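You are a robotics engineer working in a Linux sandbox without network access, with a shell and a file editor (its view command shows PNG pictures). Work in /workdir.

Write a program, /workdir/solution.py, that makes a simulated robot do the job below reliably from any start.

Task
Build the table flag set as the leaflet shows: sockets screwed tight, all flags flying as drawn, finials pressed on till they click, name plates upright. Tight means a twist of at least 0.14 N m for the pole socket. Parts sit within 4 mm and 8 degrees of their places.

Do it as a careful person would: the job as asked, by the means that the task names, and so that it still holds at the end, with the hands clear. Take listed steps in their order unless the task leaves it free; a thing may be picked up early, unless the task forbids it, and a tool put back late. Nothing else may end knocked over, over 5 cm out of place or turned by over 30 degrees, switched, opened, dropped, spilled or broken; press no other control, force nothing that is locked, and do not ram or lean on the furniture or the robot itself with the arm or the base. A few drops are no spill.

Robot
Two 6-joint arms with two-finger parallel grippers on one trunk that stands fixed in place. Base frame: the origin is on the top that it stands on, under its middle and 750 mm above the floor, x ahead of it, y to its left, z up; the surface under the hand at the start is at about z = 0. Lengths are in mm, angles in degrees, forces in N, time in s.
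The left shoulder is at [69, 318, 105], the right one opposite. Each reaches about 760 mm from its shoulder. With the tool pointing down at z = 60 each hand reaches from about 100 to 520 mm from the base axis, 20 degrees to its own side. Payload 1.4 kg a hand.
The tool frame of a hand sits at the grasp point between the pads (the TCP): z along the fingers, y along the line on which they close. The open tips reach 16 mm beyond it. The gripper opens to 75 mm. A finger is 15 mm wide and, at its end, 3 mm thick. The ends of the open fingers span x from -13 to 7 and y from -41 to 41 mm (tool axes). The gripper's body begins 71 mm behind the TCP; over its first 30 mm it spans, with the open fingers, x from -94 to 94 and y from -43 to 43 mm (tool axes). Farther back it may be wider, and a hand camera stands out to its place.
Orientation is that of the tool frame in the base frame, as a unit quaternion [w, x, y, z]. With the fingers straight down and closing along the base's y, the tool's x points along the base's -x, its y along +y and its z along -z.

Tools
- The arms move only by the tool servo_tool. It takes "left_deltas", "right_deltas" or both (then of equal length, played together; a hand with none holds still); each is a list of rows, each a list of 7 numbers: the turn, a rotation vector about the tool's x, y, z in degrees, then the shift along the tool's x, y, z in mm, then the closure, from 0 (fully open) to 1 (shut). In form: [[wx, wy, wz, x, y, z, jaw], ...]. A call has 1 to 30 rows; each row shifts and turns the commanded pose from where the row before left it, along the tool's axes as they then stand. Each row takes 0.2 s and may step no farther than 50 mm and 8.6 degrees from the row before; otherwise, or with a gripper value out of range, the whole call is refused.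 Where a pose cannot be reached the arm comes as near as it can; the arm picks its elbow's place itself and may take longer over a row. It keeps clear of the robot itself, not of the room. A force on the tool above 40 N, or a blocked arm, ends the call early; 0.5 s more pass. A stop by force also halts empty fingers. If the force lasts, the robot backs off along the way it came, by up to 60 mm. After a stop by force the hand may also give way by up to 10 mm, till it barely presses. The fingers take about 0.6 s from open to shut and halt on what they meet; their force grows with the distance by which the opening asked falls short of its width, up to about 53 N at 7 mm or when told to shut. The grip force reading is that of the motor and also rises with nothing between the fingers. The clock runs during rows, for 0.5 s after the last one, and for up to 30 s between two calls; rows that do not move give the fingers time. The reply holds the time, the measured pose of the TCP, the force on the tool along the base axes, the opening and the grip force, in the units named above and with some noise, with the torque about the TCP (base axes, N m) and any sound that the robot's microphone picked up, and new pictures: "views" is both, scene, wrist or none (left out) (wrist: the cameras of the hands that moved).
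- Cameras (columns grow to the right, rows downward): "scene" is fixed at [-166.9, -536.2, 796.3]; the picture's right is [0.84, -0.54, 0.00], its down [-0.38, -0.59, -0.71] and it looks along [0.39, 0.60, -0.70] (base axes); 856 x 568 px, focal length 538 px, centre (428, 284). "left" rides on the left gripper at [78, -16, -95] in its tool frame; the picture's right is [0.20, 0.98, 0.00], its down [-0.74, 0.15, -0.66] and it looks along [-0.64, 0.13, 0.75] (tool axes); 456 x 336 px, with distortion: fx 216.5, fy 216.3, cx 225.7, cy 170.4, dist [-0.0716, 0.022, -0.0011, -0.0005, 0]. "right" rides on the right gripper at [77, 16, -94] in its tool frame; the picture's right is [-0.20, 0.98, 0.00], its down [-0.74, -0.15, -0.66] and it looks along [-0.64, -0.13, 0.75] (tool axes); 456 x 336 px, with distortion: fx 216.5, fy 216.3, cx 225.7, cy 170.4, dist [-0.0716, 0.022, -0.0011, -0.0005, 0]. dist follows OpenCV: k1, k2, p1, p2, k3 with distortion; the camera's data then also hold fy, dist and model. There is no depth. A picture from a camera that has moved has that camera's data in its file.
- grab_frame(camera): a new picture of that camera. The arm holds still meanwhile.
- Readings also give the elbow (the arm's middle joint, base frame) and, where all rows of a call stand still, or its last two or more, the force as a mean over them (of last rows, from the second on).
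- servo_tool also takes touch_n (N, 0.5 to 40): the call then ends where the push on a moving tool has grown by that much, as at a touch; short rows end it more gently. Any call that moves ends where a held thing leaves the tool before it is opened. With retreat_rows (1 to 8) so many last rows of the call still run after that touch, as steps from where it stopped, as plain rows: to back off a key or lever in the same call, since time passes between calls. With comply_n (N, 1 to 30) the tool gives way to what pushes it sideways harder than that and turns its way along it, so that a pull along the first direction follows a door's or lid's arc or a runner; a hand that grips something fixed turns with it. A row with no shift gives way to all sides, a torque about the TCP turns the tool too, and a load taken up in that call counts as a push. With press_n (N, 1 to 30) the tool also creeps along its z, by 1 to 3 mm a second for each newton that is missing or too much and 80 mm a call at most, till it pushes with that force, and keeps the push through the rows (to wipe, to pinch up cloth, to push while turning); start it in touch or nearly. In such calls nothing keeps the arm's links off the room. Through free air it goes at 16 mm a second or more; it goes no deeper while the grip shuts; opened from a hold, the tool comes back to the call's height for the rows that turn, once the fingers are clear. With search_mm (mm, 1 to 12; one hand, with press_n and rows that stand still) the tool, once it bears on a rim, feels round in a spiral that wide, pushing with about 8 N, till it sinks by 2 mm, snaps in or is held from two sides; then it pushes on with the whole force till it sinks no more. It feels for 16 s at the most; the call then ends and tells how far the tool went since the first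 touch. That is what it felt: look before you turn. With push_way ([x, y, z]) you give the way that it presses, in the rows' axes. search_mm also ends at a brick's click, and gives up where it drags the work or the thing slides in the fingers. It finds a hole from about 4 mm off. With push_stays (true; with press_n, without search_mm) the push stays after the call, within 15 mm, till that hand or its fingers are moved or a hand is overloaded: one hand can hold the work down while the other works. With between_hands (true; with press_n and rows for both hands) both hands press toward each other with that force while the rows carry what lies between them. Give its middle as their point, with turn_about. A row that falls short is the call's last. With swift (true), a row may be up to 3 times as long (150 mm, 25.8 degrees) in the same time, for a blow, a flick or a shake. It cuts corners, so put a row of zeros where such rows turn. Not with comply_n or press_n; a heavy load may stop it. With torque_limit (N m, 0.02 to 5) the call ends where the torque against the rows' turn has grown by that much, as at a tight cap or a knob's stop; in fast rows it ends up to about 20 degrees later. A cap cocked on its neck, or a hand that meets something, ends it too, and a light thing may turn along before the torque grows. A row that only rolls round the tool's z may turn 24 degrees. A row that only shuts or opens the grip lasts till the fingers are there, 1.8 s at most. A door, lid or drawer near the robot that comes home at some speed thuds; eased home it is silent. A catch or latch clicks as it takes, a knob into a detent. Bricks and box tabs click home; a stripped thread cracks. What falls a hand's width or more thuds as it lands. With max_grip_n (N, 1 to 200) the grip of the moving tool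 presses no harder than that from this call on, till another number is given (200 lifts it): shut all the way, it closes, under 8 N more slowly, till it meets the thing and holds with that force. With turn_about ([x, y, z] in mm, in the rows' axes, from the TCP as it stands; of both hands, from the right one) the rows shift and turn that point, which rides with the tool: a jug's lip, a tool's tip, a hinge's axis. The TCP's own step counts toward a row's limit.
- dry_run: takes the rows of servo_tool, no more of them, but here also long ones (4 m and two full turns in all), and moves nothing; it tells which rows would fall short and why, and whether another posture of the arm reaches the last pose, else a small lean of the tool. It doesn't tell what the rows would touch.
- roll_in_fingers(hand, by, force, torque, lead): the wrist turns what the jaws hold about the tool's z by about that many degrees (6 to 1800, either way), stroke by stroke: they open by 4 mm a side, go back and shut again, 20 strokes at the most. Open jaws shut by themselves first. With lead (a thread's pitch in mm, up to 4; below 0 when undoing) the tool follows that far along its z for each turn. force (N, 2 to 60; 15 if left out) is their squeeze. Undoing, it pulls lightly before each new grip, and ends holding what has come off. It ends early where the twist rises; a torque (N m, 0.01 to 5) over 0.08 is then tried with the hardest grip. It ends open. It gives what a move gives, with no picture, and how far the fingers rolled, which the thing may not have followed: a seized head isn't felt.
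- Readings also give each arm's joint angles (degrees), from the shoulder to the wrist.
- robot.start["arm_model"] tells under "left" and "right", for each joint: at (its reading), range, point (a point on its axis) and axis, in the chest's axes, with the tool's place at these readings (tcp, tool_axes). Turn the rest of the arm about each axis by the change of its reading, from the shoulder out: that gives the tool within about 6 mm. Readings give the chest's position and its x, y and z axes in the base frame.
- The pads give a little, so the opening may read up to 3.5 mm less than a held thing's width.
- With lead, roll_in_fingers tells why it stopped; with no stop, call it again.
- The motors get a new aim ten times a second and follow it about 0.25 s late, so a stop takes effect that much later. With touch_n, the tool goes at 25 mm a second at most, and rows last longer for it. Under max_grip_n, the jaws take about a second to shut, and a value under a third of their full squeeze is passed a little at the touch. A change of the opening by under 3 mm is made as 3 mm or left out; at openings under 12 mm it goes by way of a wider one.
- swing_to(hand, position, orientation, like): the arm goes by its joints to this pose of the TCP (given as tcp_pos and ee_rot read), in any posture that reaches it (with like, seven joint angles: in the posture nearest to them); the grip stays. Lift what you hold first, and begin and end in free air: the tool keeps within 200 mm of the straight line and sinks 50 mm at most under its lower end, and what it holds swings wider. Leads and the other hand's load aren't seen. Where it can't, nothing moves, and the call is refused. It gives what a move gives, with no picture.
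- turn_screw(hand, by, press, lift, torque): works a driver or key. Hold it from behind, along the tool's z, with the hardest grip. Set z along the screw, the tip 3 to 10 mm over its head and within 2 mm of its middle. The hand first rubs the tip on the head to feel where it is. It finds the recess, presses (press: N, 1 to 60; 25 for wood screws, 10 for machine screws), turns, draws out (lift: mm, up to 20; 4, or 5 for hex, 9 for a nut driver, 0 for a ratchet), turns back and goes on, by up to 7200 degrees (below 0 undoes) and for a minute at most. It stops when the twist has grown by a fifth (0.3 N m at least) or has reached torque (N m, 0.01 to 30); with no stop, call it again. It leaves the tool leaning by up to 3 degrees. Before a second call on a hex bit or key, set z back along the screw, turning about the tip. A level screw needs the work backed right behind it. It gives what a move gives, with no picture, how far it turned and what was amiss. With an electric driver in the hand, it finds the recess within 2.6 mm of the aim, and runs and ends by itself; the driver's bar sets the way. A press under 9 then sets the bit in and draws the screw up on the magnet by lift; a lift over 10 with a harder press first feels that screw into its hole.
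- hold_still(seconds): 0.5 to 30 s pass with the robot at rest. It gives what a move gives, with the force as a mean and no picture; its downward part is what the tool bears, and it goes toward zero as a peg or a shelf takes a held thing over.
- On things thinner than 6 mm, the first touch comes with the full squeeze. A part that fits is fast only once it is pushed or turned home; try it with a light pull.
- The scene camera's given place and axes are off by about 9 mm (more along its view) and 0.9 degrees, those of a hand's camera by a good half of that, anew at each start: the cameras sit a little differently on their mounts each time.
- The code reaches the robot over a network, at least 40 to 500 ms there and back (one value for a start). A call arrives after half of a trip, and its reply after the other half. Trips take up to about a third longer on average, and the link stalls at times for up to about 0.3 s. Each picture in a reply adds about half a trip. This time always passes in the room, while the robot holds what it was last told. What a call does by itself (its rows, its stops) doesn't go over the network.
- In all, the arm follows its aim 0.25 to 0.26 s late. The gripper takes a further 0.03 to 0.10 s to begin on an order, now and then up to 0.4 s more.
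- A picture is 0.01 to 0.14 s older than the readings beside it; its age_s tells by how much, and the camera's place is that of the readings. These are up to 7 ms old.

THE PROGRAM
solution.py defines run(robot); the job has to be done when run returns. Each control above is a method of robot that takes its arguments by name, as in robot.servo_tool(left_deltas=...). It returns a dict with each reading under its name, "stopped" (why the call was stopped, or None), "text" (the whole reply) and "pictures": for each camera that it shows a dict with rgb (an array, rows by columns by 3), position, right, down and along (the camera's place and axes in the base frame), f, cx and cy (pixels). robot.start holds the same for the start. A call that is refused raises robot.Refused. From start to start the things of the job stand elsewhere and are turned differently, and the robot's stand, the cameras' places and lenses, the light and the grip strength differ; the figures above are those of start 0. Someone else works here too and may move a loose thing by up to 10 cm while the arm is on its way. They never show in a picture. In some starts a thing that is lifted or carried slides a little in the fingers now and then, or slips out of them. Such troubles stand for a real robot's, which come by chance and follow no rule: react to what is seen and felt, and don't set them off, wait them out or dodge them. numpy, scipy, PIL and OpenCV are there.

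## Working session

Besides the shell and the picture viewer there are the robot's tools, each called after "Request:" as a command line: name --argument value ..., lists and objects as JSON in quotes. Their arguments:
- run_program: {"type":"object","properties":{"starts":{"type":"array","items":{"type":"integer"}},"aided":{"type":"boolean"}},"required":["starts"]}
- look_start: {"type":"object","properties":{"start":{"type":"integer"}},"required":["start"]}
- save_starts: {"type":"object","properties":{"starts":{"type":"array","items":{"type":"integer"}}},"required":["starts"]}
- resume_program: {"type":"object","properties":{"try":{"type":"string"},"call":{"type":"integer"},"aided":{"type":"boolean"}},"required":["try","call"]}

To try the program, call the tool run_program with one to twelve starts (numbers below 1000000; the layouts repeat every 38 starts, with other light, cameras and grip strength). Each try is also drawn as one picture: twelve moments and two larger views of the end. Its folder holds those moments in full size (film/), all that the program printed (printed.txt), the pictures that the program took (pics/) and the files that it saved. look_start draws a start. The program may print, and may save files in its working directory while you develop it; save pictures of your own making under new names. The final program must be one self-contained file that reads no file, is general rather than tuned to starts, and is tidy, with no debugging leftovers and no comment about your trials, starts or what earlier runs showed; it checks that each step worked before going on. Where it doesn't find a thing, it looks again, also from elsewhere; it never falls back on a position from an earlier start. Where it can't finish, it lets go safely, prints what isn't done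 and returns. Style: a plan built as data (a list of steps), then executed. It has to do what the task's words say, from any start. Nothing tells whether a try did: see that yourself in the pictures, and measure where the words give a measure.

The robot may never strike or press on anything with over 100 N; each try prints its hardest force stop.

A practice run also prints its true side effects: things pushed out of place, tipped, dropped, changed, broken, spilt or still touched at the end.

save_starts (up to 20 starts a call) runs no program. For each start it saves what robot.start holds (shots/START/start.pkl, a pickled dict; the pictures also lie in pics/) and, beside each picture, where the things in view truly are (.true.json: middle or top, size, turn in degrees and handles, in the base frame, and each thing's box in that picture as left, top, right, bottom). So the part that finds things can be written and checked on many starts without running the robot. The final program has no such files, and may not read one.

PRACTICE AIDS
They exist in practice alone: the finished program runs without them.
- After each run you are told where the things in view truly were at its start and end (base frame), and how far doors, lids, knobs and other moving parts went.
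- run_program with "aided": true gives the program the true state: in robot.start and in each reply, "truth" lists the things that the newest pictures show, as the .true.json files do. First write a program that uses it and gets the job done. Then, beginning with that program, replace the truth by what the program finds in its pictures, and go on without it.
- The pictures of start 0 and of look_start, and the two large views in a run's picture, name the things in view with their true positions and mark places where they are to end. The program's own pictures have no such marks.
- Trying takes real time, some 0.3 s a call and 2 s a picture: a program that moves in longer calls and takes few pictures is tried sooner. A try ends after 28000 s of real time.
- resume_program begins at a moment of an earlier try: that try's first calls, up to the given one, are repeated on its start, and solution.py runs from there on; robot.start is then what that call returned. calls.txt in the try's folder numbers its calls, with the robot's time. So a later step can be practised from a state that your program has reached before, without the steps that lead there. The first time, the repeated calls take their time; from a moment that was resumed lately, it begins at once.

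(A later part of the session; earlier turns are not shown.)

```bash
cd /workdir && cat > t72.py <<'E'
from vv import *
from off import load as ld
cell=ld('040_start68',108); m=cell.all(FLAG_BOARD)[0].pose[:2,3]; V=cell.views; print(len(V))
def show(F): return [(t.middle().round(),round(lean(t.pose)),round(t.score,2)) for t in F]
print(show(search(FLAGS[1],V,m-300,m+300,cell.others())))
T=shift(362,-258,8)@turn(Z,79); near=best_views(V,carry(T,[(45,0,30)])[0],30,9); t=fit_thing(FLAGS[1],match_colours(FLAGS[1],T[None],near)[0],near,cell.others()); print(show([t]),t.support,[V.index(v) for v in near])
print([round(float(agreement(FLAGS[1],t.pose[None],[v])[0]),2) for v in near])
sk=carry(t.pose,[(80,0,30),(20,0,30),(75,0,50)])
for v in near: print(V.index(v),(sample(v.rgb,v.pixels(sk)[None])[0]*v.gains).round().tolist(),v.votes('blue',v.pixels(sk)[None])[0].round(1), round(abs(unit(v.camera[:3,3]-t.middle())@t.pose[:3,Y]),2))
print(COLOURS['blue'])
for h in (11,34): print(colour_spots(V,'blue',h,59,m-300,m+300)[:3].tolist(),[colour_spots([v],'blue',h,59,m-300,m+300)[:1].round().tolist() for v in V[-5:]])
E
python t72.py | sed 's/array//g' | cut -c1-250
```

```text
48
[(([ 423., -302.,   29.]), 6, 0.14)]
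[(([ 369., -219.,   36.]), 1, 0.28)] 0.6732794424669098 [45, 38, 30, 39, 36, 29, 41, 31, 37]
[0.59, 0.11, -0.06, -0.26, -0.19, 0.06, 0.28, 0.05, 0.08]
45 [[22.0, 34.0, 69.0], [33.0, 39.0, 67.0], [27.0, 42.0, 81.0]] [[1. 1. 1.]] 0.44
38 [[75.0, 68.0, 81.0], [65.0, 64.0, 81.0], [49.0, 55.0, 83.0]] [[-1.  -0.7  0.9]] 0.05
30 [[132.0, 122.0, 118.0], [193.0, 200.0, 194.0], [70.0, 77.0, 101.0]] [[-1.  -1.  -0.1]] 0.11
39 [[79.0, 66.0, 63.0], [56.0, 49.0, 53.0], [87.0, 89.0, 104.0]] [[-1. -1. -1.]] 0.24
36 [[66.0, 58.0, 59.0], [80.0, 72.0, 72.0], [65.0, 58.0, 62.0]] [[-1. -1. -0.]] 0.18
29 [[0.0, 0.0, 0.0], [17.0, 19.0, 33.0], [0.0, 0.0, 0.0]] [[-0. -0. -0.]] 0.47
41 [[0.0, 0.0, 0.0], [14.0, 22.0, 44.0], [0.0, 0.0, 0.0]] [[-0.  1. -0.]] 0.68
31 [[74.0, 66.0, 81.0], [84.0, 82.0, 100.0], [58.0, 61.0, 90.0]] [[-1.  -1.   0.6]] 0.09
37 [[33.0, 29.0, 46.0], [19.0, 24.0, 44.0], [30.0, 30.0, 56.0]] [[0.6 1.  1. ]] 0.45
((0.22, 0.25, 0.34, 0.37), (0.38, 0.44, 998, 999), (25, 45, 998, 999))
[[519.879643698788, -171.14265462932462, 11.0], [514.9629770321212, -520.2259879626553, 11.0], [519.879643698788, -313.72598796265686, 11.0]] [[[525.0, -176.0, 11.0]], [[515.0, -515.0, 11.0]], [[348.0, -201.0, 11.0]], [[520.0, -181.0, 11.0]], [[608.0
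[[500.2129770321213, -166.225987962658, 34.0], [500.2129770321213, -544.8093212959884, 34.0], [500.2129770321213, -343.22598796265663, 34.0]] [[[456.0, -137.0, 34.0]], [[515.0, -545.0, 34.0]], [[367.0, -191.0, 34.0]], [[495.0, -166.0, 34.0]], [[579.0
```

```bash
cd /workdir; ls; wc -l src/*
```

```text
D.py
S.py
__pycache__
al.py
ba.py
build.py
cal0.py
ck.py
cl.py
dev.py
dv.py
e1.py
e2.py
e3.py
e4.py
e5.py
e6.py
e7.py
e8.py
e9.py
ed.py
fake.py
feas.py
fit.py
kin.py
lag.py
lg.py
mon.sh
mont.py
off.py
old
ortho.py
path.py
pics
runs
seg.sh
sfm.py
shapefit.py
shots
show.py
sm.py
solution.py
src
src_036
src_037
src_040
start0
t10.py
t11.py
t12.py
t13.py
t14.py
t15.py
t16.py
t17.py
t18.py
t19.py
t20.py
t21.py
t22.py
t23.py
t24.py
t25.py
t26.py
t27.py
t28.py
t29.py
t3.py
t30.py
t31.py
t32.py
t33.py
t34.py
t35.py
t36.py
t37.py
t38.py
t39.py
t4.py
t40.py
t41.py
t42.py
t43.py
t44.py
t45.py
t46.py
t47.py
t48.py
t49.py
t5.py
t50.py
t51.py
t52.py
t53.py
t54.py
t55.py
t56.py
t57.py
t58.py
t59.py
t6.py
t60.py
t61.py
t62.py
t63.py
t64.py
t65.py
t66.py
t67.py
t68.py
t69.py
t7.py
t70.py
t71.py
t72.py
t8.py
t9.py
t_finger.py
t_finger2.py
t_post.py
truth.py
tt.py
v
vp.py
vq.py
vside.py
vv.py
x1.py
x2.py
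x3.py
x4.py
x5.py
xlib.py
   156 src/a_geometry.py
   158 src/b_shapes.py
    30 src/c_colours.py
   258 src/d_vision.py
   177 src/e_calibration.py
   235 src/f_arm.py
   109 src/g_planning.py
    51 src/h_parts.py
   258 src/h_search.py
   194 src/i_cell.py
   143 src/j_moves.py
    78 src/k_stock.py
   528 src/l_handling.py
   184 src/m_fitting.py
   104 src/n_sockets.py
   200 src/o_poles.py
   199 src/p_flags.py
    57 src/q_finials.py
    49 src/r_plates.py
   100 src/s_plan.py
  3268 total
```

```bash
cd /workdir; cat src/h_search.py; cat t71.py; cat t72.py
```

```text
# ---------------------------------------------------------------- finding things

SURE = 0.5  # the score from which a thing counts as found
SHOWY = (BASE, SOCKET, FINIAL, TRAY, *FLAGS, *PLATES)


def best_views(views, point, radius, count):
    """Views that show much of a ball round a point, from near and from different sides."""
    ball = point + radius * np.array([(0, 0, 0), (1, 0, 0), (-1, 0, 0), (0, 1, 0), (0, -1, 0), (0, 0, 0.3)])
    ways = np.array([view.camera[:3, 3] - point for view in views])
    worth, chosen = np.array([view.shows(ball) for view in views]) / (length(ways) + radius), []
    least = 0.2 * worth.max()
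    while len(chosen) < count and worth.max() > least:
        chosen.append(worth.argmax())
        worth *= 1 - 0.4 * ramp(unit(ways) @ unit(ways[chosen[-1]]), 0.9, 1)
        worth[chosen[-1]] = 0
    return [views[k] for k in chosen]


def colour_spots(views, colour, height, width, low, high):
    """The places at that height, best first, where the views agree on a patch of the colour up to that wide."""
    step = max(2.5, width / 12)
    points = np.dstack(np.broadcast_arrays(*np.meshgrid(np.arange(low[0], high[0], step), np.arange(low[1], high[1], step)), float(height)))
    total, voters = 0, 1e-3
    for view in views:
        weight = (200 / (length(points - view.camera[:3, 3]) + 50)) ** 3
        votes, say = view.votes(colour, view.pixels(points))
        total, voters = total + weight * votes, voters + weight * say
    share = cv2.GaussianBlur(np.float32(ramp(total / voters, -0.6, 0.8) * (voters > 0.03)), (0, 0), width / step / 3.5)
    patch = cv2.morphologyEx(share, cv2.MORPH_TOPHAT, np.ones((int(3 * width / step) | 1,) * 2, np.uint8))
    peaks = (patch >= cv2.dilate(patch, np.ones((int(width / step) | 1,) * 2, np.uint8))) & (patch > 0.04)
    return points[peaks][np.argsort(-patch[peaks])]


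def agreement(kind, poses, views, stride=1):
    """For each pose, how well the views show the kind's colours where its surface would be; about 1 at best."""
    total, weights = 0, 1e-9
    for view in views:
        to_camera, votes, voters, whole = inverse(view.camera) @ poses, 0, 0, 1e-9
        for colour, skin in kind.skin.items():
            local, normals = carry(to_camera, skin[::stride, :3]), skin[::stride, 3:] @ np.swapaxes(to_camera[:, :3, :3], 1, 2)
            facing = np.maximum(-np.einsum("nij,nij->ni", normals, local), 0) / length(local) * stride / kind.area
            vote, say = view.votes(colour, to_pixels(local))
            votes, voters, whole = votes + (facing * vote).sum(1), voters + (facing * say).sum(1), whole + facing.sum(1)
        weight = 200 / length(view.camera[:3, 3] - poses[:, :3, 3].mean(0))
        total = total + weight * np.maximum(votes, -0.3 * voters)
        weights = weights + weight * (0.2 * whole + 0.8 * voters) * (0.8 + 0.2 / whole)
    return total / weights


def rough_poses(kind, spot, views):
    """A few resting poses near a spot that go best with the colours in the views, and the best one's agreement."""
    reach = kind.size.max()
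    steps = np.linspace(-0.35, 0.35, 3 if reach < 50 else 6) * min(reach, 120)
    x, y, z, yaw, rest = grid(steps, steps, (0, BOARD_TOP)[:1 + (reach < 150)], np.arange(0, 360, 20 if reach < 50 else 12), range(len(kind.rests)))
    poses = shift(spot[0] + x, spot[1] + y, z) @ turn(Z, yaw) @ kind.rests[rest]
    hopeful = np.argsort(-agreement(kind, poses, views[:4], stride=4 if reach < 50 else 12))[:400]
    poses, groups = poses[hopeful], (rest * 4 + yaw // 90)[hopeful]
    scores = agreement(kind, poses, views, stride=2)
    order = np.argsort(-scores)
    return scores.max(), poses[order[np.sort(np.unique(groups[order], return_index=True)[1])[:6]]]


def match_colours(kind, poses, views):
    """The best three of the poses, each moved about till it goes best with the colours in the views."""
    reach, tilts, rng = kind.size.max(), 0.6 * (len(kind.rests) > 1), np.random.default_rng(0)
    spread = np.r_[np.array([1, 1, max(tilts, 0.15)]) * min(reach / 7, 12), np.array([tilts, tilts, 1]) * min(12, 900 / reach)]
    poses = poses @ shift(*kind.middle)
    for count, scale in zip(np.linspace(6, 3, 12).astype(int), np.geomspace(1, 0.08, 12)):
        poses = poses[:count]
        moves = rng.normal(size=(len(poses), 30, 6)) * (rng.random((len(poses), 30, 6)) < 0.5) * spread * scale
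        moves[:, 0] = 0
        tried = nudge(poses[:, None], moves)
        tried[..., 2, 3] -= np.minimum(carry(tried, kind.corners - kind.middle)[..., 2].min(-1) + 3, 0)
        scores = agreement(kind, tried.reshape(-1, 4, 4) @ shift(*-kind.middle), views, 1 + (scale > 0.3)).reshape(len(poses), -1)
        poses = tried[np.arange(len(poses)), scores.argmax(1)][np.argsort(-scores.max(1))]
    return poses @ shift(*-kind.middle)


def fit_thing(kind, start, views, others, slack=None, reaches=(7, 4, 3, 2), pivot=None):
    """The thing with its outline fitted to the views, scored from 0 to about 1 by edges and colours."""
    slack = (5, 5, 5) + (min(15, 800 / kind.size.max()),) * 3 if slack is None else slack
    near = [other for other in others if other.distance(carry(start, [kind.middle]))[0] < 200 and other.kind is not LEAFLET]
    blockers = [piece for other in near for piece in other.pieces()]
    fit = fit_outline(kind.drawn, start, views, slack, blockers, reaches, pivot=kind.middle if pivot is None else pivot)
    colours = agreement(kind, fit.pose[None], views)[0] if kind.colours else fit.support
    return Thing(kind, fit.pose, float(np.sqrt(fit.support * max(colours, 0.01)) * ramp(fit.count, 0, 30)), fit.support if fit.count > 12 else np.nan)


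def right_way_round(thing, views, others):
    """The best of the poses in which a thing with much the same outline could be lying."""
    if thing.kind in FLAGS:
        flips = [shift(49, 0, 30) @ turn(axis, 180) @ shift(-49, 0, -30) for axis in (X, Y, Z)]
    elif thing.kind is BASE:
        flips = [shift(x) @ turn(Z, half_turn) for x in (0, -12, 12, -24, 24) for half_turn in (0, 180)][1:]
    elif thing.kind in (BOARD, POLE_BOARD, FLAG_BOARD):
        flips = [turn(Z, 90)]
    else:
        flips = [shift(*thing.kind.middle) @ turn(X, 180) @ shift(*-thing.kind.middle)]
    return max([thing] + [fit_thing(thing.kind, thing.pose @ flip, views, others) for flip in flips], key=Thing.merit)


def stars_up(flag, views):
    """The pose of the Chinese flag, turned over if the views show its stars at the other end of the sleeve."""
    def yellowness(at):
        spots, total, weight = carry(at, np.column_stack(grid((18, 21, 24), [0], (41.5, 44.5, 47.5)))), 0, 1
        for view in views:
            pixels = view.pixels(spots)[None]
            red, green, blue = (sample(view.rgb, pixels)[0] * view.gains + 1).T
            say = sample(view.open, pixels)[0] / 255 * abs(unit(view.camera[:3, 3] - at[:3, 3]) @ at[:3, Y])
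            total, weight = total + say @ ((green - blue) / (red + green + blue)), weight + say.sum()
        return total / weight

    over = flag.pose @ shift(z=60) @ turn(X, 180)
    return over if yellowness(over) > yellowness(flag.pose) + 0.02 else flag.pose


def second_opinions(thing, views, others):
    """The thing fitted afresh round the same place: from every way in which it may rest or, if it has no colour, by its edges alone."""
    kind = thing.kind
    if not kind.colours:
        starts = [best_shift(kind.drawn, thing.pose, views, 20)]
    else:
        poses = shift(*thing.middle()[:2], BOARD_TOP / 2) @ turn(Z, np.arange(0, 360, 20)) @ kind.rests[:, None]
        starts = [match_colours(kind, some, views)[0] for some in poses.reshape(-1, 6, 4, 4)]
    return [fit_thing(kind, start, views, others) for start in starts]


def bands(view, long, broad, low, high, others):
    """The ends of the straight bands of that size that a view shows best between two corners, apart from the outlines of known things."""
    stands = [other for other in others if other.kind in (BASE, POLE_BOARD, FLAG_BOARD)]
    unknown = view.without([other for other in others if other not in stands]).open > 0
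    for piece in (piece for stand in stands for piece in stand.pieces()):
        unknown &= cv2.morphologyEx(np.uint8(view.open_area(0, [piece])), cv2.MORPH_GRADIENT, np.ones((7, 7), np.uint8)) == 0
    middle, reach = (low[:2] + high[:2]) / 2, (length(high[:2] - low[:2]) + long) / 2
    points = np.dstack(np.broadcast_arrays(*np.meshgrid(np.arange(-reach, reach, 4), np.arange(-reach, reach)), 0.0))
    found, half = [], round(0.55 * broad)
    for frame in shift(*middle, BOARD_TOP) @ turn(Z, np.arange(0, 180, 2)):
        places = carry(frame, points)
        pixels = view.pixels(places)
        rgb = cv2.blur(np.float32(sample(view.rgb, pixels)), (4, 1))
        slope = length(np.roll(rgb, 1, 0) - np.roll(rgb, -1, 0))
        edges = slope / (slope + 0.1 * length(rgb) + 6) * sample(np.uint8(unknown), pixels)
        lines = cv2.dilate(cv2.blur(cv2.dilate(edges, np.ones((2, 1))), (int(long / 4), 1)), np.ones((2 + (broad > 10) * 2, 1)))
        clutter = np.minimum(np.roll(lines, half + 7, 0), np.roll(lines, -half - 7, 0))
        scores = np.minimum(np.roll(lines, half + 1, 0), np.roll(lines, 1 - half, 0)) - 0.5 * clutter
        scores *= ((places[..., :2] > low[:2]) & (places[..., :2] < high[:2])).all(-1)
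        found.append((scores.max(), carry(frame, points.reshape(-1, 3)[scores.argmax()] + np.outer((-0.5, 0.5), (long, 0, 0)))))
    found = [ends for score, ends in sorted(found, key=lambda band: -band[0]) if score > 0.1]
    return [ends for k, ends in enumerate(found) if all(length(ends.mean(0) - better.mean(0)) > 25 for better in found[:k])][:2]


def search_by_edges(kind, views, low, high, others):
    """The best fit of a lying thing without a colour of its own, as a list of one, or of none if nothing fits well."""
    size, found = np.sort(kind.solids[0].high - kind.solids[0].low), []

    def fitted(start, views):
        thing = fit_thing(kind, start, views, others)
        axis = carry(thing.pose, kind.middle + np.outer(np.linspace(-0.5, 0.5, 20), kind.size * (kind.size == kind.size.max())))
        if min(axis[:, Z].min(), *(other.distance(axis).min() for other in others)) < -0.5 or sum(view.shows(axis) for view in views) < 1.3:
            thing.score = 0
        return thing

    for view in views[-4:]:
        eye = view.camera[:3, 3]
        for ends in bands(view, size[2], size[1], np.maximum(low[:2], eye[:2] - 350), np.minimum(high[:2], eye[:2] + 350), others):
            near = best_views(views, ends.mean(0), 50, 4)
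            for heights in ((4, 4), (12, 12), (4, 17), (17, 4), (4, 35), (35, 4), (12, 45), (45, 12), (25, 25)):
                first, last = eye + (ends - eye) * ((eye[Z] - np.array(heights)) / (eye[Z] - BOARD_TOP))[:, None]
                way, across = unit(last - first), unit(np.cross(UP, last - first))
                along = pose(np.column_stack([way, across, np.cross(way, across)]) @ kind.rests[-1][:3, :3], (first + last) / 2)
                found.append((fitted(along @ shift(*-kind.middle), near), near))
    for best, near in sorted(found, key=lambda choice: -choice[0].score)[:1]:
        slides = shift(*np.outer(np.arange(-36, 37, 4), kind.size == kind.size.max()).T)
        best = max((fitted(best.pose @ slide, near) for slide in slides), key=lambda thing: thing.score)
        return [right_way_round(best, near, others)] * (best.score > 0.5)
    return []


def search(kind, views, low, high, others, count=1):
    """Things of a kind that the views show between two corners of the table, the likeliest first; the others are known."""
    if not kind.colours:
        return search_by_edges(kind, views, low, high, others)
    reach = kind.size.max()
    views = [view.without([other for other in others if other.kind in SHOWY]) for view in views]
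    heights, found = carry(kind.rests, [kind.middle])[:, 0, 2] + BOARD_TOP / 2, []
    heights = (heights.min(), heights.max()) if np.ptp(heights) > 10 else (heights.mean(),)
    for groups, most in (([views], 2 * count + 2), ([[view] for view in views[-8:]], 1)):  # what is thin or half hidden may show in one view only
        seeds = []
        for group, height, colour in itertools.product(groups, heights, kind.colours[:1 + (kind is FLAGS[2])]):
            for spot in colour_spots([view.without([thing for thing in found if thing.score > SURE]) for view in group], colour, height, 0.6 * reach, low, high)[:most]:
                near = best_views(views, spot, 0.3 * reach, 6 if reach < 50 else 9)
                if near:
                    seeds.append((*rough_poses(kind, spot, near), near))
        for score, poses, near in sorted(seeds, key=lambda seed: -seed[0])[:2 * count + 1]:
            if score > 0 and all(thing.score < 0.6 or thing.distance(carry(poses[0], [kind.middle]))[0] > 4 for thing in found):
                best = max((fit_thing(kind, start, near, others) for start in match_colours(kind, poses, near)), key=Thing.merit)
                found.append(right_way_round(best, near, others))
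        found.sort(key=lambda thing: -thing.score - 0.5 * thing.merit())
        found = [thing for k, thing in enumerate(found) if all(length(thing.middle() - better.middle()) > 0.4 * reach for better in found[:k])][:count]
        if sum(thing.score > 0.7 * SURE for thing in found) == count:
            break
    return found


def find_tray(views):
    """The tray of laundry, if there is one: its heap shows by its colour, its walls by their edges."""
    for spot in colour_spots(views, "brass", 95, 170, (60, -900), (800, 900))[:1]:
        near, heap = best_views(views, spot, 100, 9), [(HEAP, shift(spot[0] - 10, spot[1] + 15))]
        fits = [fit_outline(TRAY.solids[:1], shift(spot[0] + x, spot[1] + y), near, (20, 20, 2, 0.3, 0.3, 5), heap, (12, 8, 5, 3, 2))
                for x, y in zip(*grid((-15, 5, 25), (0, 20, 40)))]
        yield Thing(TRAY, max(fits, key=lambda fit: fit.support).pose)


def find_leads(views):
    """The black tray of leads, if one lies along the table's far side."""
    poses = shift(*grid(np.arange(440, 700, 20), np.arange(-800, 801, 25)))
    start = poses[agreement(LEADS, poses, views, 8).argmax()]
    near = best_views(views, start[:3, 3] - (60, 0, 0), 150, 9)
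    fits = [fit_outline(LEADS.solids, shift(x, y) @ start, near, (20, 30, 1, 0.2, 0.2, 5), reaches=(14, 9, 5, 3, 2))
            for x, y in zip(*grid((-10, 10), (-25, 0, 25)))]
    yield from [Thing(LEADS, fit.pose) for fit in sorted(fits, key=lambda fit: fit.support)[-1:] if fit.support > 0.5]


def find_leaflet(points):
    """The leaflet, as the steep plane that holds most of the matched points beyond the work."""
    points = points[(points[:, 2] > 15) & (points[:, 2] < 400) & (points[:, 0] > 330) & (points[:, 0] < 800) & (np.abs(points[:, 1]) < 650)]
    if len(points) < 30:
        return
    a, b, c = points[np.random.default_rng(0).integers(len(points), size=(3, 3000))]
    normals = unit(np.cross(b - a, c - a))
    on = (np.abs(points @ normals.T - (normals * a).sum(1)) < 4) & (np.abs(normals[:, 2]) < 0.7) & (length(normals) > 0.5)
    points = points[on[:, on.sum(0).argmax()]]
    middle = points.mean(0)
    front = np.linalg.svd(points - middle, full_matrices=False)[2][2]
    front *= -np.sign(front[0])
    across = unit(np.cross(UP, front))
    up = np.cross(front, across)
    along = (points - middle) @ across
    along = along[np.abs(along - np.median(along)) < 300]
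    yield Thing(LEAFLET, pose(np.column_stack([across, up, front]), middle + across * np.percentile(along, (2, 98)).mean() - up * middle[2] / up[2]))


def bare_table(views):
    """Points of the table within easy reach where the views show nothing but its top."""
    points = np.dstack(np.broadcast_arrays(*np.meshgrid(np.arange(130, 440, 10), np.arange(-480, 480, 10)), 0.0))
    votes, voters = np.sum([view.votes("pale", view.pixels(points)) for view in views], 0)
    bare = cv2.erode(np.uint8(votes > -0.3 * voters), np.ones((5, 5), np.uint8))
    return points[::2, ::2][bare[::2, ::2] > 0]


def levelling(flat_things):
    """The change of frame that puts the feet of these things on z = 0."""
    feet = np.concatenate([carry(thing.pose, np.column_stack(grid((-1, 1), (-1, 1), [0])) * thing.kind.size * 0.4) for thing in flat_things])
    slope_x, slope_y, height = np.linalg.lstsq(np.column_stack([feet[:, :2], np.ones(len(feet))]), feet[:, 2], rcond=None)[0]
    return twist((0, 0, -height, -np.degrees(slope_y), np.degrees(slope_x), 0))
import build; build.build((),'S.py')
from off import *
from tt import truth_at,vcalls
import sys
def show(F): return [(t.middle().round(),round(lean(t.pose)),round(t.score,2)) for t in F]
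cell=load('040_start68',86); m=cell.all(FLAG_BOARD)[0].pose[:2,3]; V=cell.views; print(len(V))
for n in (28,29,30,32,34,36,39):
    t=time.time(); print(n,show(search(FLAGS[1],V[:n],m-300,m+300,cell.others())),round(time.time()-t,1))
import glob
ck=sorted(int(f[-8:-4]) for f in glob.glob('runs/040_start71/ck*'))[1]
cell=load('040_start71',ck); m=cell.all(POLE_BOARD)[0].pose[:2,3]; V=cell.views; print(len(V),m,show(cell.all(SOCKET)))
print({(*t['centre'],t['tilt']) for c in vcalls('040_start71')[:45] for t in truth_at('040_start71',c) if t['name']=='finial'})
for n in (28,32,36,len(V)):
    t=time.time(); print(n,show(search(FINIAL,V[:n],m-250,m+250,cell.others(),3)),round(time.time()-t,1))
from vv import *
from off import load as ld
cell=ld('040_start68',108); m=cell.all(FLAG_BOARD)[0].pose[:2,3]; V=cell.views; print(len(V))
def show(F): return [(t.middle().round(),round(lean(t.pose)),round(t.score,2)) for t in F]
print(show(search(FLAGS[1],V,m-300,m+300,cell.others())))
T=shift(362,-258,8)@turn(Z,79); near=best_views(V,carry(T,[(45,0,30)])[0],30,9); t=fit_thing(FLAGS[1],match_colours(FLAGS[1],T[None],near)[0],near,cell.others()); print(show([t]),t.support,[V.index(v) for v in near])
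print([round(float(agreement(FLAGS[1],t.pose[None],[v])[0]),2) for v in near])
sk=carry(t.pose,[(80,0,30),(20,0,30),(75,0,50)])
for v in near: print(V.index(v),(sample(v.rgb,v.pixels(sk)[None])[0]*v.gains).round().tolist(),v.votes('blue',v.pixels(sk)[None])[0].round(1), round(abs(unit(v.camera[:3,3]-t.middle())@t.pose[:3,Y]),2))
print(COLOURS['blue'])
for h in (11,34): print(colour_spots(V,'blue',h,59,m-300,m+300)[:3].tolist(),[colour_spots([v],'blue',h,59,m-300,m+300)[:1].round().tolist() for v in V[-5:]])
```

```bash
cd /workdir; cat src/k_stock.py src/h_parts.py src/c_colours.py src/s_plan.py
```

```text
# ---------------------------------------------------------------- taking stock

TABLE = np.array([(0, -750), (580, 750)])


def look_again(cell, point, views, distance=230):
    """One more view of a point, from a side that the given views don't have, if a camera can get there."""
    try:
        cell.views.append(cell.look_at(point, distance, apart_from=views))
        return cell.views[-1:]
    except Trouble as trouble:
        print(trouble)
        return []


def find_for_sure(cell, kind, count, low, high):
    """So many things of a kind. Where they don't show clearly, the hands look closer, and then all over the area."""
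    spots = [np.array([x, y, 10]) for x in np.linspace(low[0], high[0], 4)[1:-1] for y in np.arange(low[1] + 80, high[1], 160)]
    checked, extra = [], []
    for _ in range(len(spots) + 2 * count + 2):
        found = search(kind, cell.views, low, high, cell.others(), count)
        doubtful = [thing.middle() for thing in found if thing.score < SURE]
        if len(found) == count and not doubtful:
            return found
        fresh = [spot for spot in doubtful if sum(length(spot - old) < 40 for old in checked) < 2] or spots
        if not fresh:
            break
        checked.append(fresh.pop(0))
        extra += look_again(cell, checked[-1], extra[-1:])
    if len(found) < count or found[-1].score < 0.25:
        raise Trouble(f"not every {kind.name} is to be seen")
    return found


def furnish_boards(cell, boards):
    """Tells the two boards apart by what stands on them, and adds them with their poles and plates."""
    def dressed(board, half_turn, kind, loads, places):
        stand = Thing(kind, board.pose @ turn(Z, half_turn), board.score)
        starts = [stand.pose @ shift(x, y, BOARD_TOP) for x, y in places]
        return [stand] + [fit_thing(load, start, best_views(cell.views, carry(start, [load.middle])[0], 40, 7), [stand], (2,) * 6, (5, 3, 2))
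                          for load, start in zip(loads, starts)]

    for kind, loads, places in ((FLAG_BOARD, PLATES, RACKS), (POLE_BOARD, (POLE,) * 3, HOLDERS)):
        board, things = max(((board, dressed(board, half_turn, kind, loads, places)) for board in boards for half_turn in (0, 180)),
                            key=lambda choice: sum(thing.score for thing in choice[1]))
        boards.remove(board)
        cell.things += things


def survey(cell):
    """Calibrates the arms, and finds what stands round the work."""
    points = cell.calibrate()
    cell.things += [*find_leaflet(points), *find_tray(cell.views), *find_leads(cell.views)]


def take_stock(cell):
    cell.things = [MAST, *FEET, UNSEEN, *cell.all(LEAFLET, TRAY, LEADS)]
    cell.things += find_for_sure(cell, BASE, 1, *TABLE)
    flags = []
    for _ in FLAGS:
        rest = [kind for kind in FLAGS if kind not in [flag.kind for flag in flags]]
        flags += sorted((flag for kind in rest for flag in search(kind, cell.views, *TABLE, cell.others() + flags)), key=lambda flag: flag.score)[-1:]
    cell.things += flags
    furnish_boards(cell, find_for_sure(cell, BOARD, 2, *TABLE))
    cell.change_frame(levelling(cell.all(BASE, POLE_BOARD, FLAG_BOARD)), cell.others(MAST, *FEET))
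    cell.things.remove(UNSEEN)
    cell.bare = bare_table(cell.views)
    middle = cell.all(POLE_BOARD)[0].pose[:2, 3]
    for kind in (SOCKET, FINIAL):
        cell.things += find_for_sure(cell, kind, 3, middle - 250, middle + 250)
    for kind in FLAGS:
        if not any(flag.score > 0.7 * SURE for flag in cell.all(kind)):
            cell.things = cell.others(*cell.all(kind))
            middle = cell.all(FLAG_BOARD)[0].pose[:2, 3]
            cell.things += find_for_sure(cell, kind, 1, middle - 300, middle + 300)
    cell.views = []


# ---------------------------------------------------------------- the set's parts
# A part's frame sits at the middle of its foot, z up. The base's x runs to the right as the leaflet shows it.

BASE_TOP, STUD_TOP, SLOT_TOP, BOARD_TOP, HOLDER_TOP = 22.0, 33.0, 30.0, 8.0, 34.0
STUDS = ((-135, 18), (-30, 18), (75, 18))
SLOTS = ((-95, -30), (110, -30))
HOLDERS = ((-60, 70), (0, 70), (60, 70))
RACKS = ((0, -90), (0, -55))
PLINTH = Solid([(x * (164.7 - short), y * (44.4 - narrow), z) for x in (1, -1) for y in (1, -1) for z, short, narrow in
                ((0, 0.6, 0.6), (0.6, 0, 0.6), (0.6, 0.6, 0), (19.2, 0, 1.8), (19.2, 1.8, 0), (21, 1.8, 1.8))], "mahogany")
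BASE = Kind("base", [PLINTH] + [lathe([(21, 2.6), (33.5, 2.6)], "steel", at) for at in STUDS]
            + [box((x - 48.6, x + 48.6), (y - 6.7, y + 6.7), *layer) for x, y in SLOTS for layer in (((21, 29.6),), ((29.65, 29.7), "brass"))],
            ("mahogany", "brass"), rims=[box((x - 46.1, x + 46.1), (y - 3.5, y + 3.5), (29.75, 29.8), "rim") for x, y in SLOTS])
SLAB = box((-99.4, 99.4), (-109.6, 109.6), (0, BOARD_TOP), "wood")
BOARD = Kind("board", [SLAB], ("wood",))
POLE_BOARD = Kind("pole board", [SLAB] + [lathe([(BOARD_TOP, 10), (HOLDER_TOP, 10)], None, at) for at in HOLDERS], ("wood",))
FLAG_BOARD = Kind("flag board", [SLAB] + [lathe([(BOARD_TOP, 4), (33, 4)], None, (x, 83)) for x in (-60, 0, 60)]
                  + [box((x - 50, x + 50), (y - 7, y + 7), (BOARD_TOP, 18)) for x, y in RACKS], ("wood",))
SOCKET = Kind("socket", [lathe([(0, 13.5), (14, 13.5)], "brass"), lathe([(14, 8.65), (38, 8.65)], "brass")],
              ("brass",), ((0, 0), (0, 101), (0, 180)), [rim(38.05, 8.6), rim(38.15, 4.2), rim(-0.05, 13.4), rim(-0.15, 3), rim(14.05, 13.4)])
FINIAL = Kind("finial", [lathe([(0, 7.15), (9, 7.2), (12, 7.75), (15, 7.6), (18, 6.2), (27.5, 0.3)], "brass")],
              ("brass",), ((0, 0), (0, 86), (0, 106)), [rim(-0.05, 7.1), rim(-0.15, 4.3)])
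POLE = Kind("pole", [lathe([(0, 3.85), (157, 3.85), (158, 3.1)], "steel"), lathe([(78.6, 6.4), (82.8, 6.4)], "steel")], (), ((0, 0), (0, 90)))
POLE_END = lathe([(-13, 3.85), (-1, 3.85), (0, 3.1)], "steel")
BARE_TOP = Kind("pole top", [POLE_END, lathe([(-50, 3.85), (-13, 3.85)], "steel"), lathe([(-158, 3.85), (-50, 3.85)])], rims=[rim(0.05, 3.2)])
CLAD_TOP = Kind("pole top", [POLE_END, lathe([(-38, 7.3), (-15, 7.3)], "sleeve"), lathe([(-75, 7.3), (-38, 7.3)])], rims=[rim(0.05, 3.2)])


def flag(name, bands, emblem=None):
    """A flag from its bands as (bottom, top, colour) and its emblem as (x, z, half width, half height, colour)."""
    solids = [lathe([(0, 7.3), (60, 7.3)], "pale")] + [box((7, 90.8), (-0.6, 0.6), band[:2], band[2]) for band in bands]
    if emblem:
        x, z, wide, high, colour = emblem
        solids.append(Solid([(x + wide * np.cos(a), y, z + high * np.sin(a)) for a in np.radians(range(0, 360, 30)) for y in (-0.7, 0.7)], colour))
    return Kind(name, solids, tuple(dict.fromkeys(solid.colour for solid in solids[1:] + solids[:1])), ((0, 0), (90, 0), (-90, 0)), [rim(-0.05, 7.2)])


FLAGS = (flag("Chinese flag", [(2, 58, "red")], (21, 44.5, 5, 5, "brass")),
         flag("office flag", [(10.5, 58, "blue"), (6.5, 10.5, "brass"), (2, 6.5, "blue")], (48.5, 36, 17, 14, "pale")),
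         flag("German flag", [(20.7, 39.3, "red"), (2, 20.7, "brass"), (39.3, 58, "black")]))
PLATES = (Kind("China plate", [box((-44.7, 44.7), (-1.9, 1.9), (0, 34.2), "brass")], ("brass",), ((0, 0), (90, 0))),
          Kind("Germany plate", [box((-44.7, 44.7), (-1.9, 1.9), (0, 34.2), "steel")], (), ((0, 0), (90, 0))))
PARTS = (SOCKET, POLE, FINIAL, *FLAGS, *PLATES)

HEAP = Solid([(15 + long * np.cos(a), wide * np.sin(a), z) for z, long, wide in ((45, 135, 100), (95, 120, 90), (150, 60, 50))
              for a in np.radians(range(0, 360, 30))])
TRAY = Kind("laundry tray", [box((-145.5, 145.5), (-109.5, 109.5), (0, 61), "grey"), HEAP])
LEADS = Kind("tray of leads", [box((-107, 107), (-258, 258), (0, 10.5), "black")], ("black",))
LEAFLET = Kind("leaflet", [box((-230, 230), (0, 325), (-25, 3))])


# ---------------------------------------------------------------- colours

def ramp(value, none, full):
    return np.clip((value - none) / (full - none), 0, 1)


# For each material: its shares of green and blue, and its brightest channel where the table's is 150.
# Each range is given as (too low, low enough, high enough, too high).
ANY = (-2, -1, 998, 999)
COLOURS = {
    "grip": (ANY, (0.2, 0.26, 0.42, 0.48), (-2, -1, 60, 95)),
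    "black": (ANY, (0.15, 0.21, 0.4, 0.46), (-2, -1, 50, 75)),
    "brass": ((0.285, 0.315, 0.42, 0.45), (-2, -1, 0.165, 0.215), (15, 30, 998, 999)),
    "wood": ((0.318, 0.333, 0.362, 0.378), (0.18, 0.21, 0.275, 0.305), (45, 75, 998, 999)),
    "mahogany": ((0.25, 0.275, 0.312, 0.328), (0.13, 0.17, 0.26, 0.295), (20, 35, 125, 160)),
    "red": ((-2, -1, 0.225, 0.27), (-2, -1, 0.25, 0.29), (25, 45, 998, 999)),
    "blue": ((0.22, 0.25, 0.34, 0.37), (0.38, 0.44, 998, 999), (25, 45, 998, 999)),
    "pale": ((0.305, 0.322, 0.35, 0.365), (0.265, 0.3, 0.36, 0.39), (55, 85, 998, 999)),
}


def likeness(rgb, colour):
    """How well balanced RGB values go with a material, from 0 to 1."""
    red, green, blue = (rgb[..., k] + 1 for k in range(3))
    total, result = red + green + blue, 1
    for value, (none, low, high, over) in zip((green / total, blue / total, np.maximum(np.maximum(red, green), blue)), COLOURS[colour]):
        result = result * ramp(value, none, low) * ramp(value, over, high)
    return result


# ---------------------------------------------------------------- the plan

@dataclass(eq=False)
class Step:
    """One piece of the job, and the kind of part and the place that it is about.

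    Stages come in the leaflet's order; within a stage, the order is free."""
    stage: int
    text: str
    action: callable
    kind: Kind = None
    place: int = None
    done: bool = False
    troubles: int = 0


def make_plan():
    places = list(enumerate(("China", "office", "Germany")))
    return [Step(0, "look round", survey),
            Step(1, "find the parts", take_stock),
            Step(2, "pull apart any flags that are stuck together", untangle_flags),
            *(Step(3, f"screw the {name} socket tight", fit_socket, SOCKET, k) for k, name in places),
            *(Step(4, f"stand the {name} pole in its socket", place_pole, POLE, k) for k, name in places),
            *(Step(5, f"fly the {name} flag", fit_flag, FLAGS[k], k) for k, name in places[::-1]),
            *(Step(6, f"press on the {name} finial", press_finial, FINIAL, k) for k, name in places),
            *(Step(7, f"stand the {kind.name} in its slot", stand_plate, kind, k) for k, kind in enumerate(PLATES)),
            Step(8, "check that all flags still fly as drawn", check_flags)]


MOST_TROUBLES = 6


def attempt(robot, text, action, *arguments):
    """Does something, and tells whether it worked."""
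    try:
        action(*arguments)
        return True
    except (Trouble, robot.Refused, ArithmeticError, LookupError, ValueError) as trouble:
        print(f"{text}: {trouble}")
        return False


def back_off(cell, arm):
    """Takes a hand out of its work, the way it came, and sees what it still holds."""
    tight = cell.space(arm).clearance(arm.joints)[0] < 8
    if arm.held is not None and gripping(arm):
        if tight:
            arm.glide(shift(z=np.clip(arm.arrived[2, 3] - arm.tool[2, 3], 12, 100)) @ arm.tool, 4)
    elif tight:
        if arm.held is None and arm.opening == 0 and arm.width > 3:
            let_go(arm)
        withdraw(arm, 30)
    if arm.held is not None:
        check_grip(arm)


def recover(cell, afresh):
    """Gets ready for another try after trouble; to begin afresh, the hands put down what they hold."""
    cell.busy, cell.zones = None, []
    for arm in cell.arms:
        attempt(cell.robot, "back off", back_off, cell, arm)
    for thing in list(cell.lost):
        seats = [place for place, part in cell.mounted.items() if part is thing]
        attempt(cell.robot, f"find the {thing.kind.name}", *((check_seat, cell, *seats[0]) if seats else (find_again, cell, thing)))
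    cell.lost.clear()
    for arm in cell.arms:
        if arm.held is not None and afresh(arm.held):
            attempt(cell.robot, "put the part down", put_away, cell, arm)


def open_steps(cell, steps):
    """The steps still to do, the next one first. A part that has left its seat opens its step again."""
    held = [arm.held.kind for arm in cell.arms if arm.held]
    return sorted((step for step in steps if not step.done or step.kind and (step.kind, step.place) not in cell.mounted),
                  key=lambda step: (step.stage, step.kind not in held, step.troubles))


def carry_out(cell, steps):
    while (step := next(iter(open_steps(cell, steps)), None)) and step.troubles < MOST_TROUBLES:
        cell.troubles = step.troubles
        step.done = attempt(cell.robot, step.text, step.action, cell, *[step.place] * bool(step.kind))
        if not step.done:
            step.troubles += 1
            recover(cell, lambda part: step.troubles % 2 == 0 and part.kind in (SOCKET, FINIAL, *FLAGS))


def clear_hands(cell):
    recover(cell, lambda part: True)
    for arm in cell.arms:
        attempt(cell.robot, "park", cell.park, arm)


def run(robot):
    cell, steps = Cell(robot), make_plan()
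    carry_out(cell, steps)
    clear_hands(cell)
    left = [step.text for step in open_steps(cell, steps)]
    print("not done: " + "; ".join(left) if left else "the flag set is built")
```

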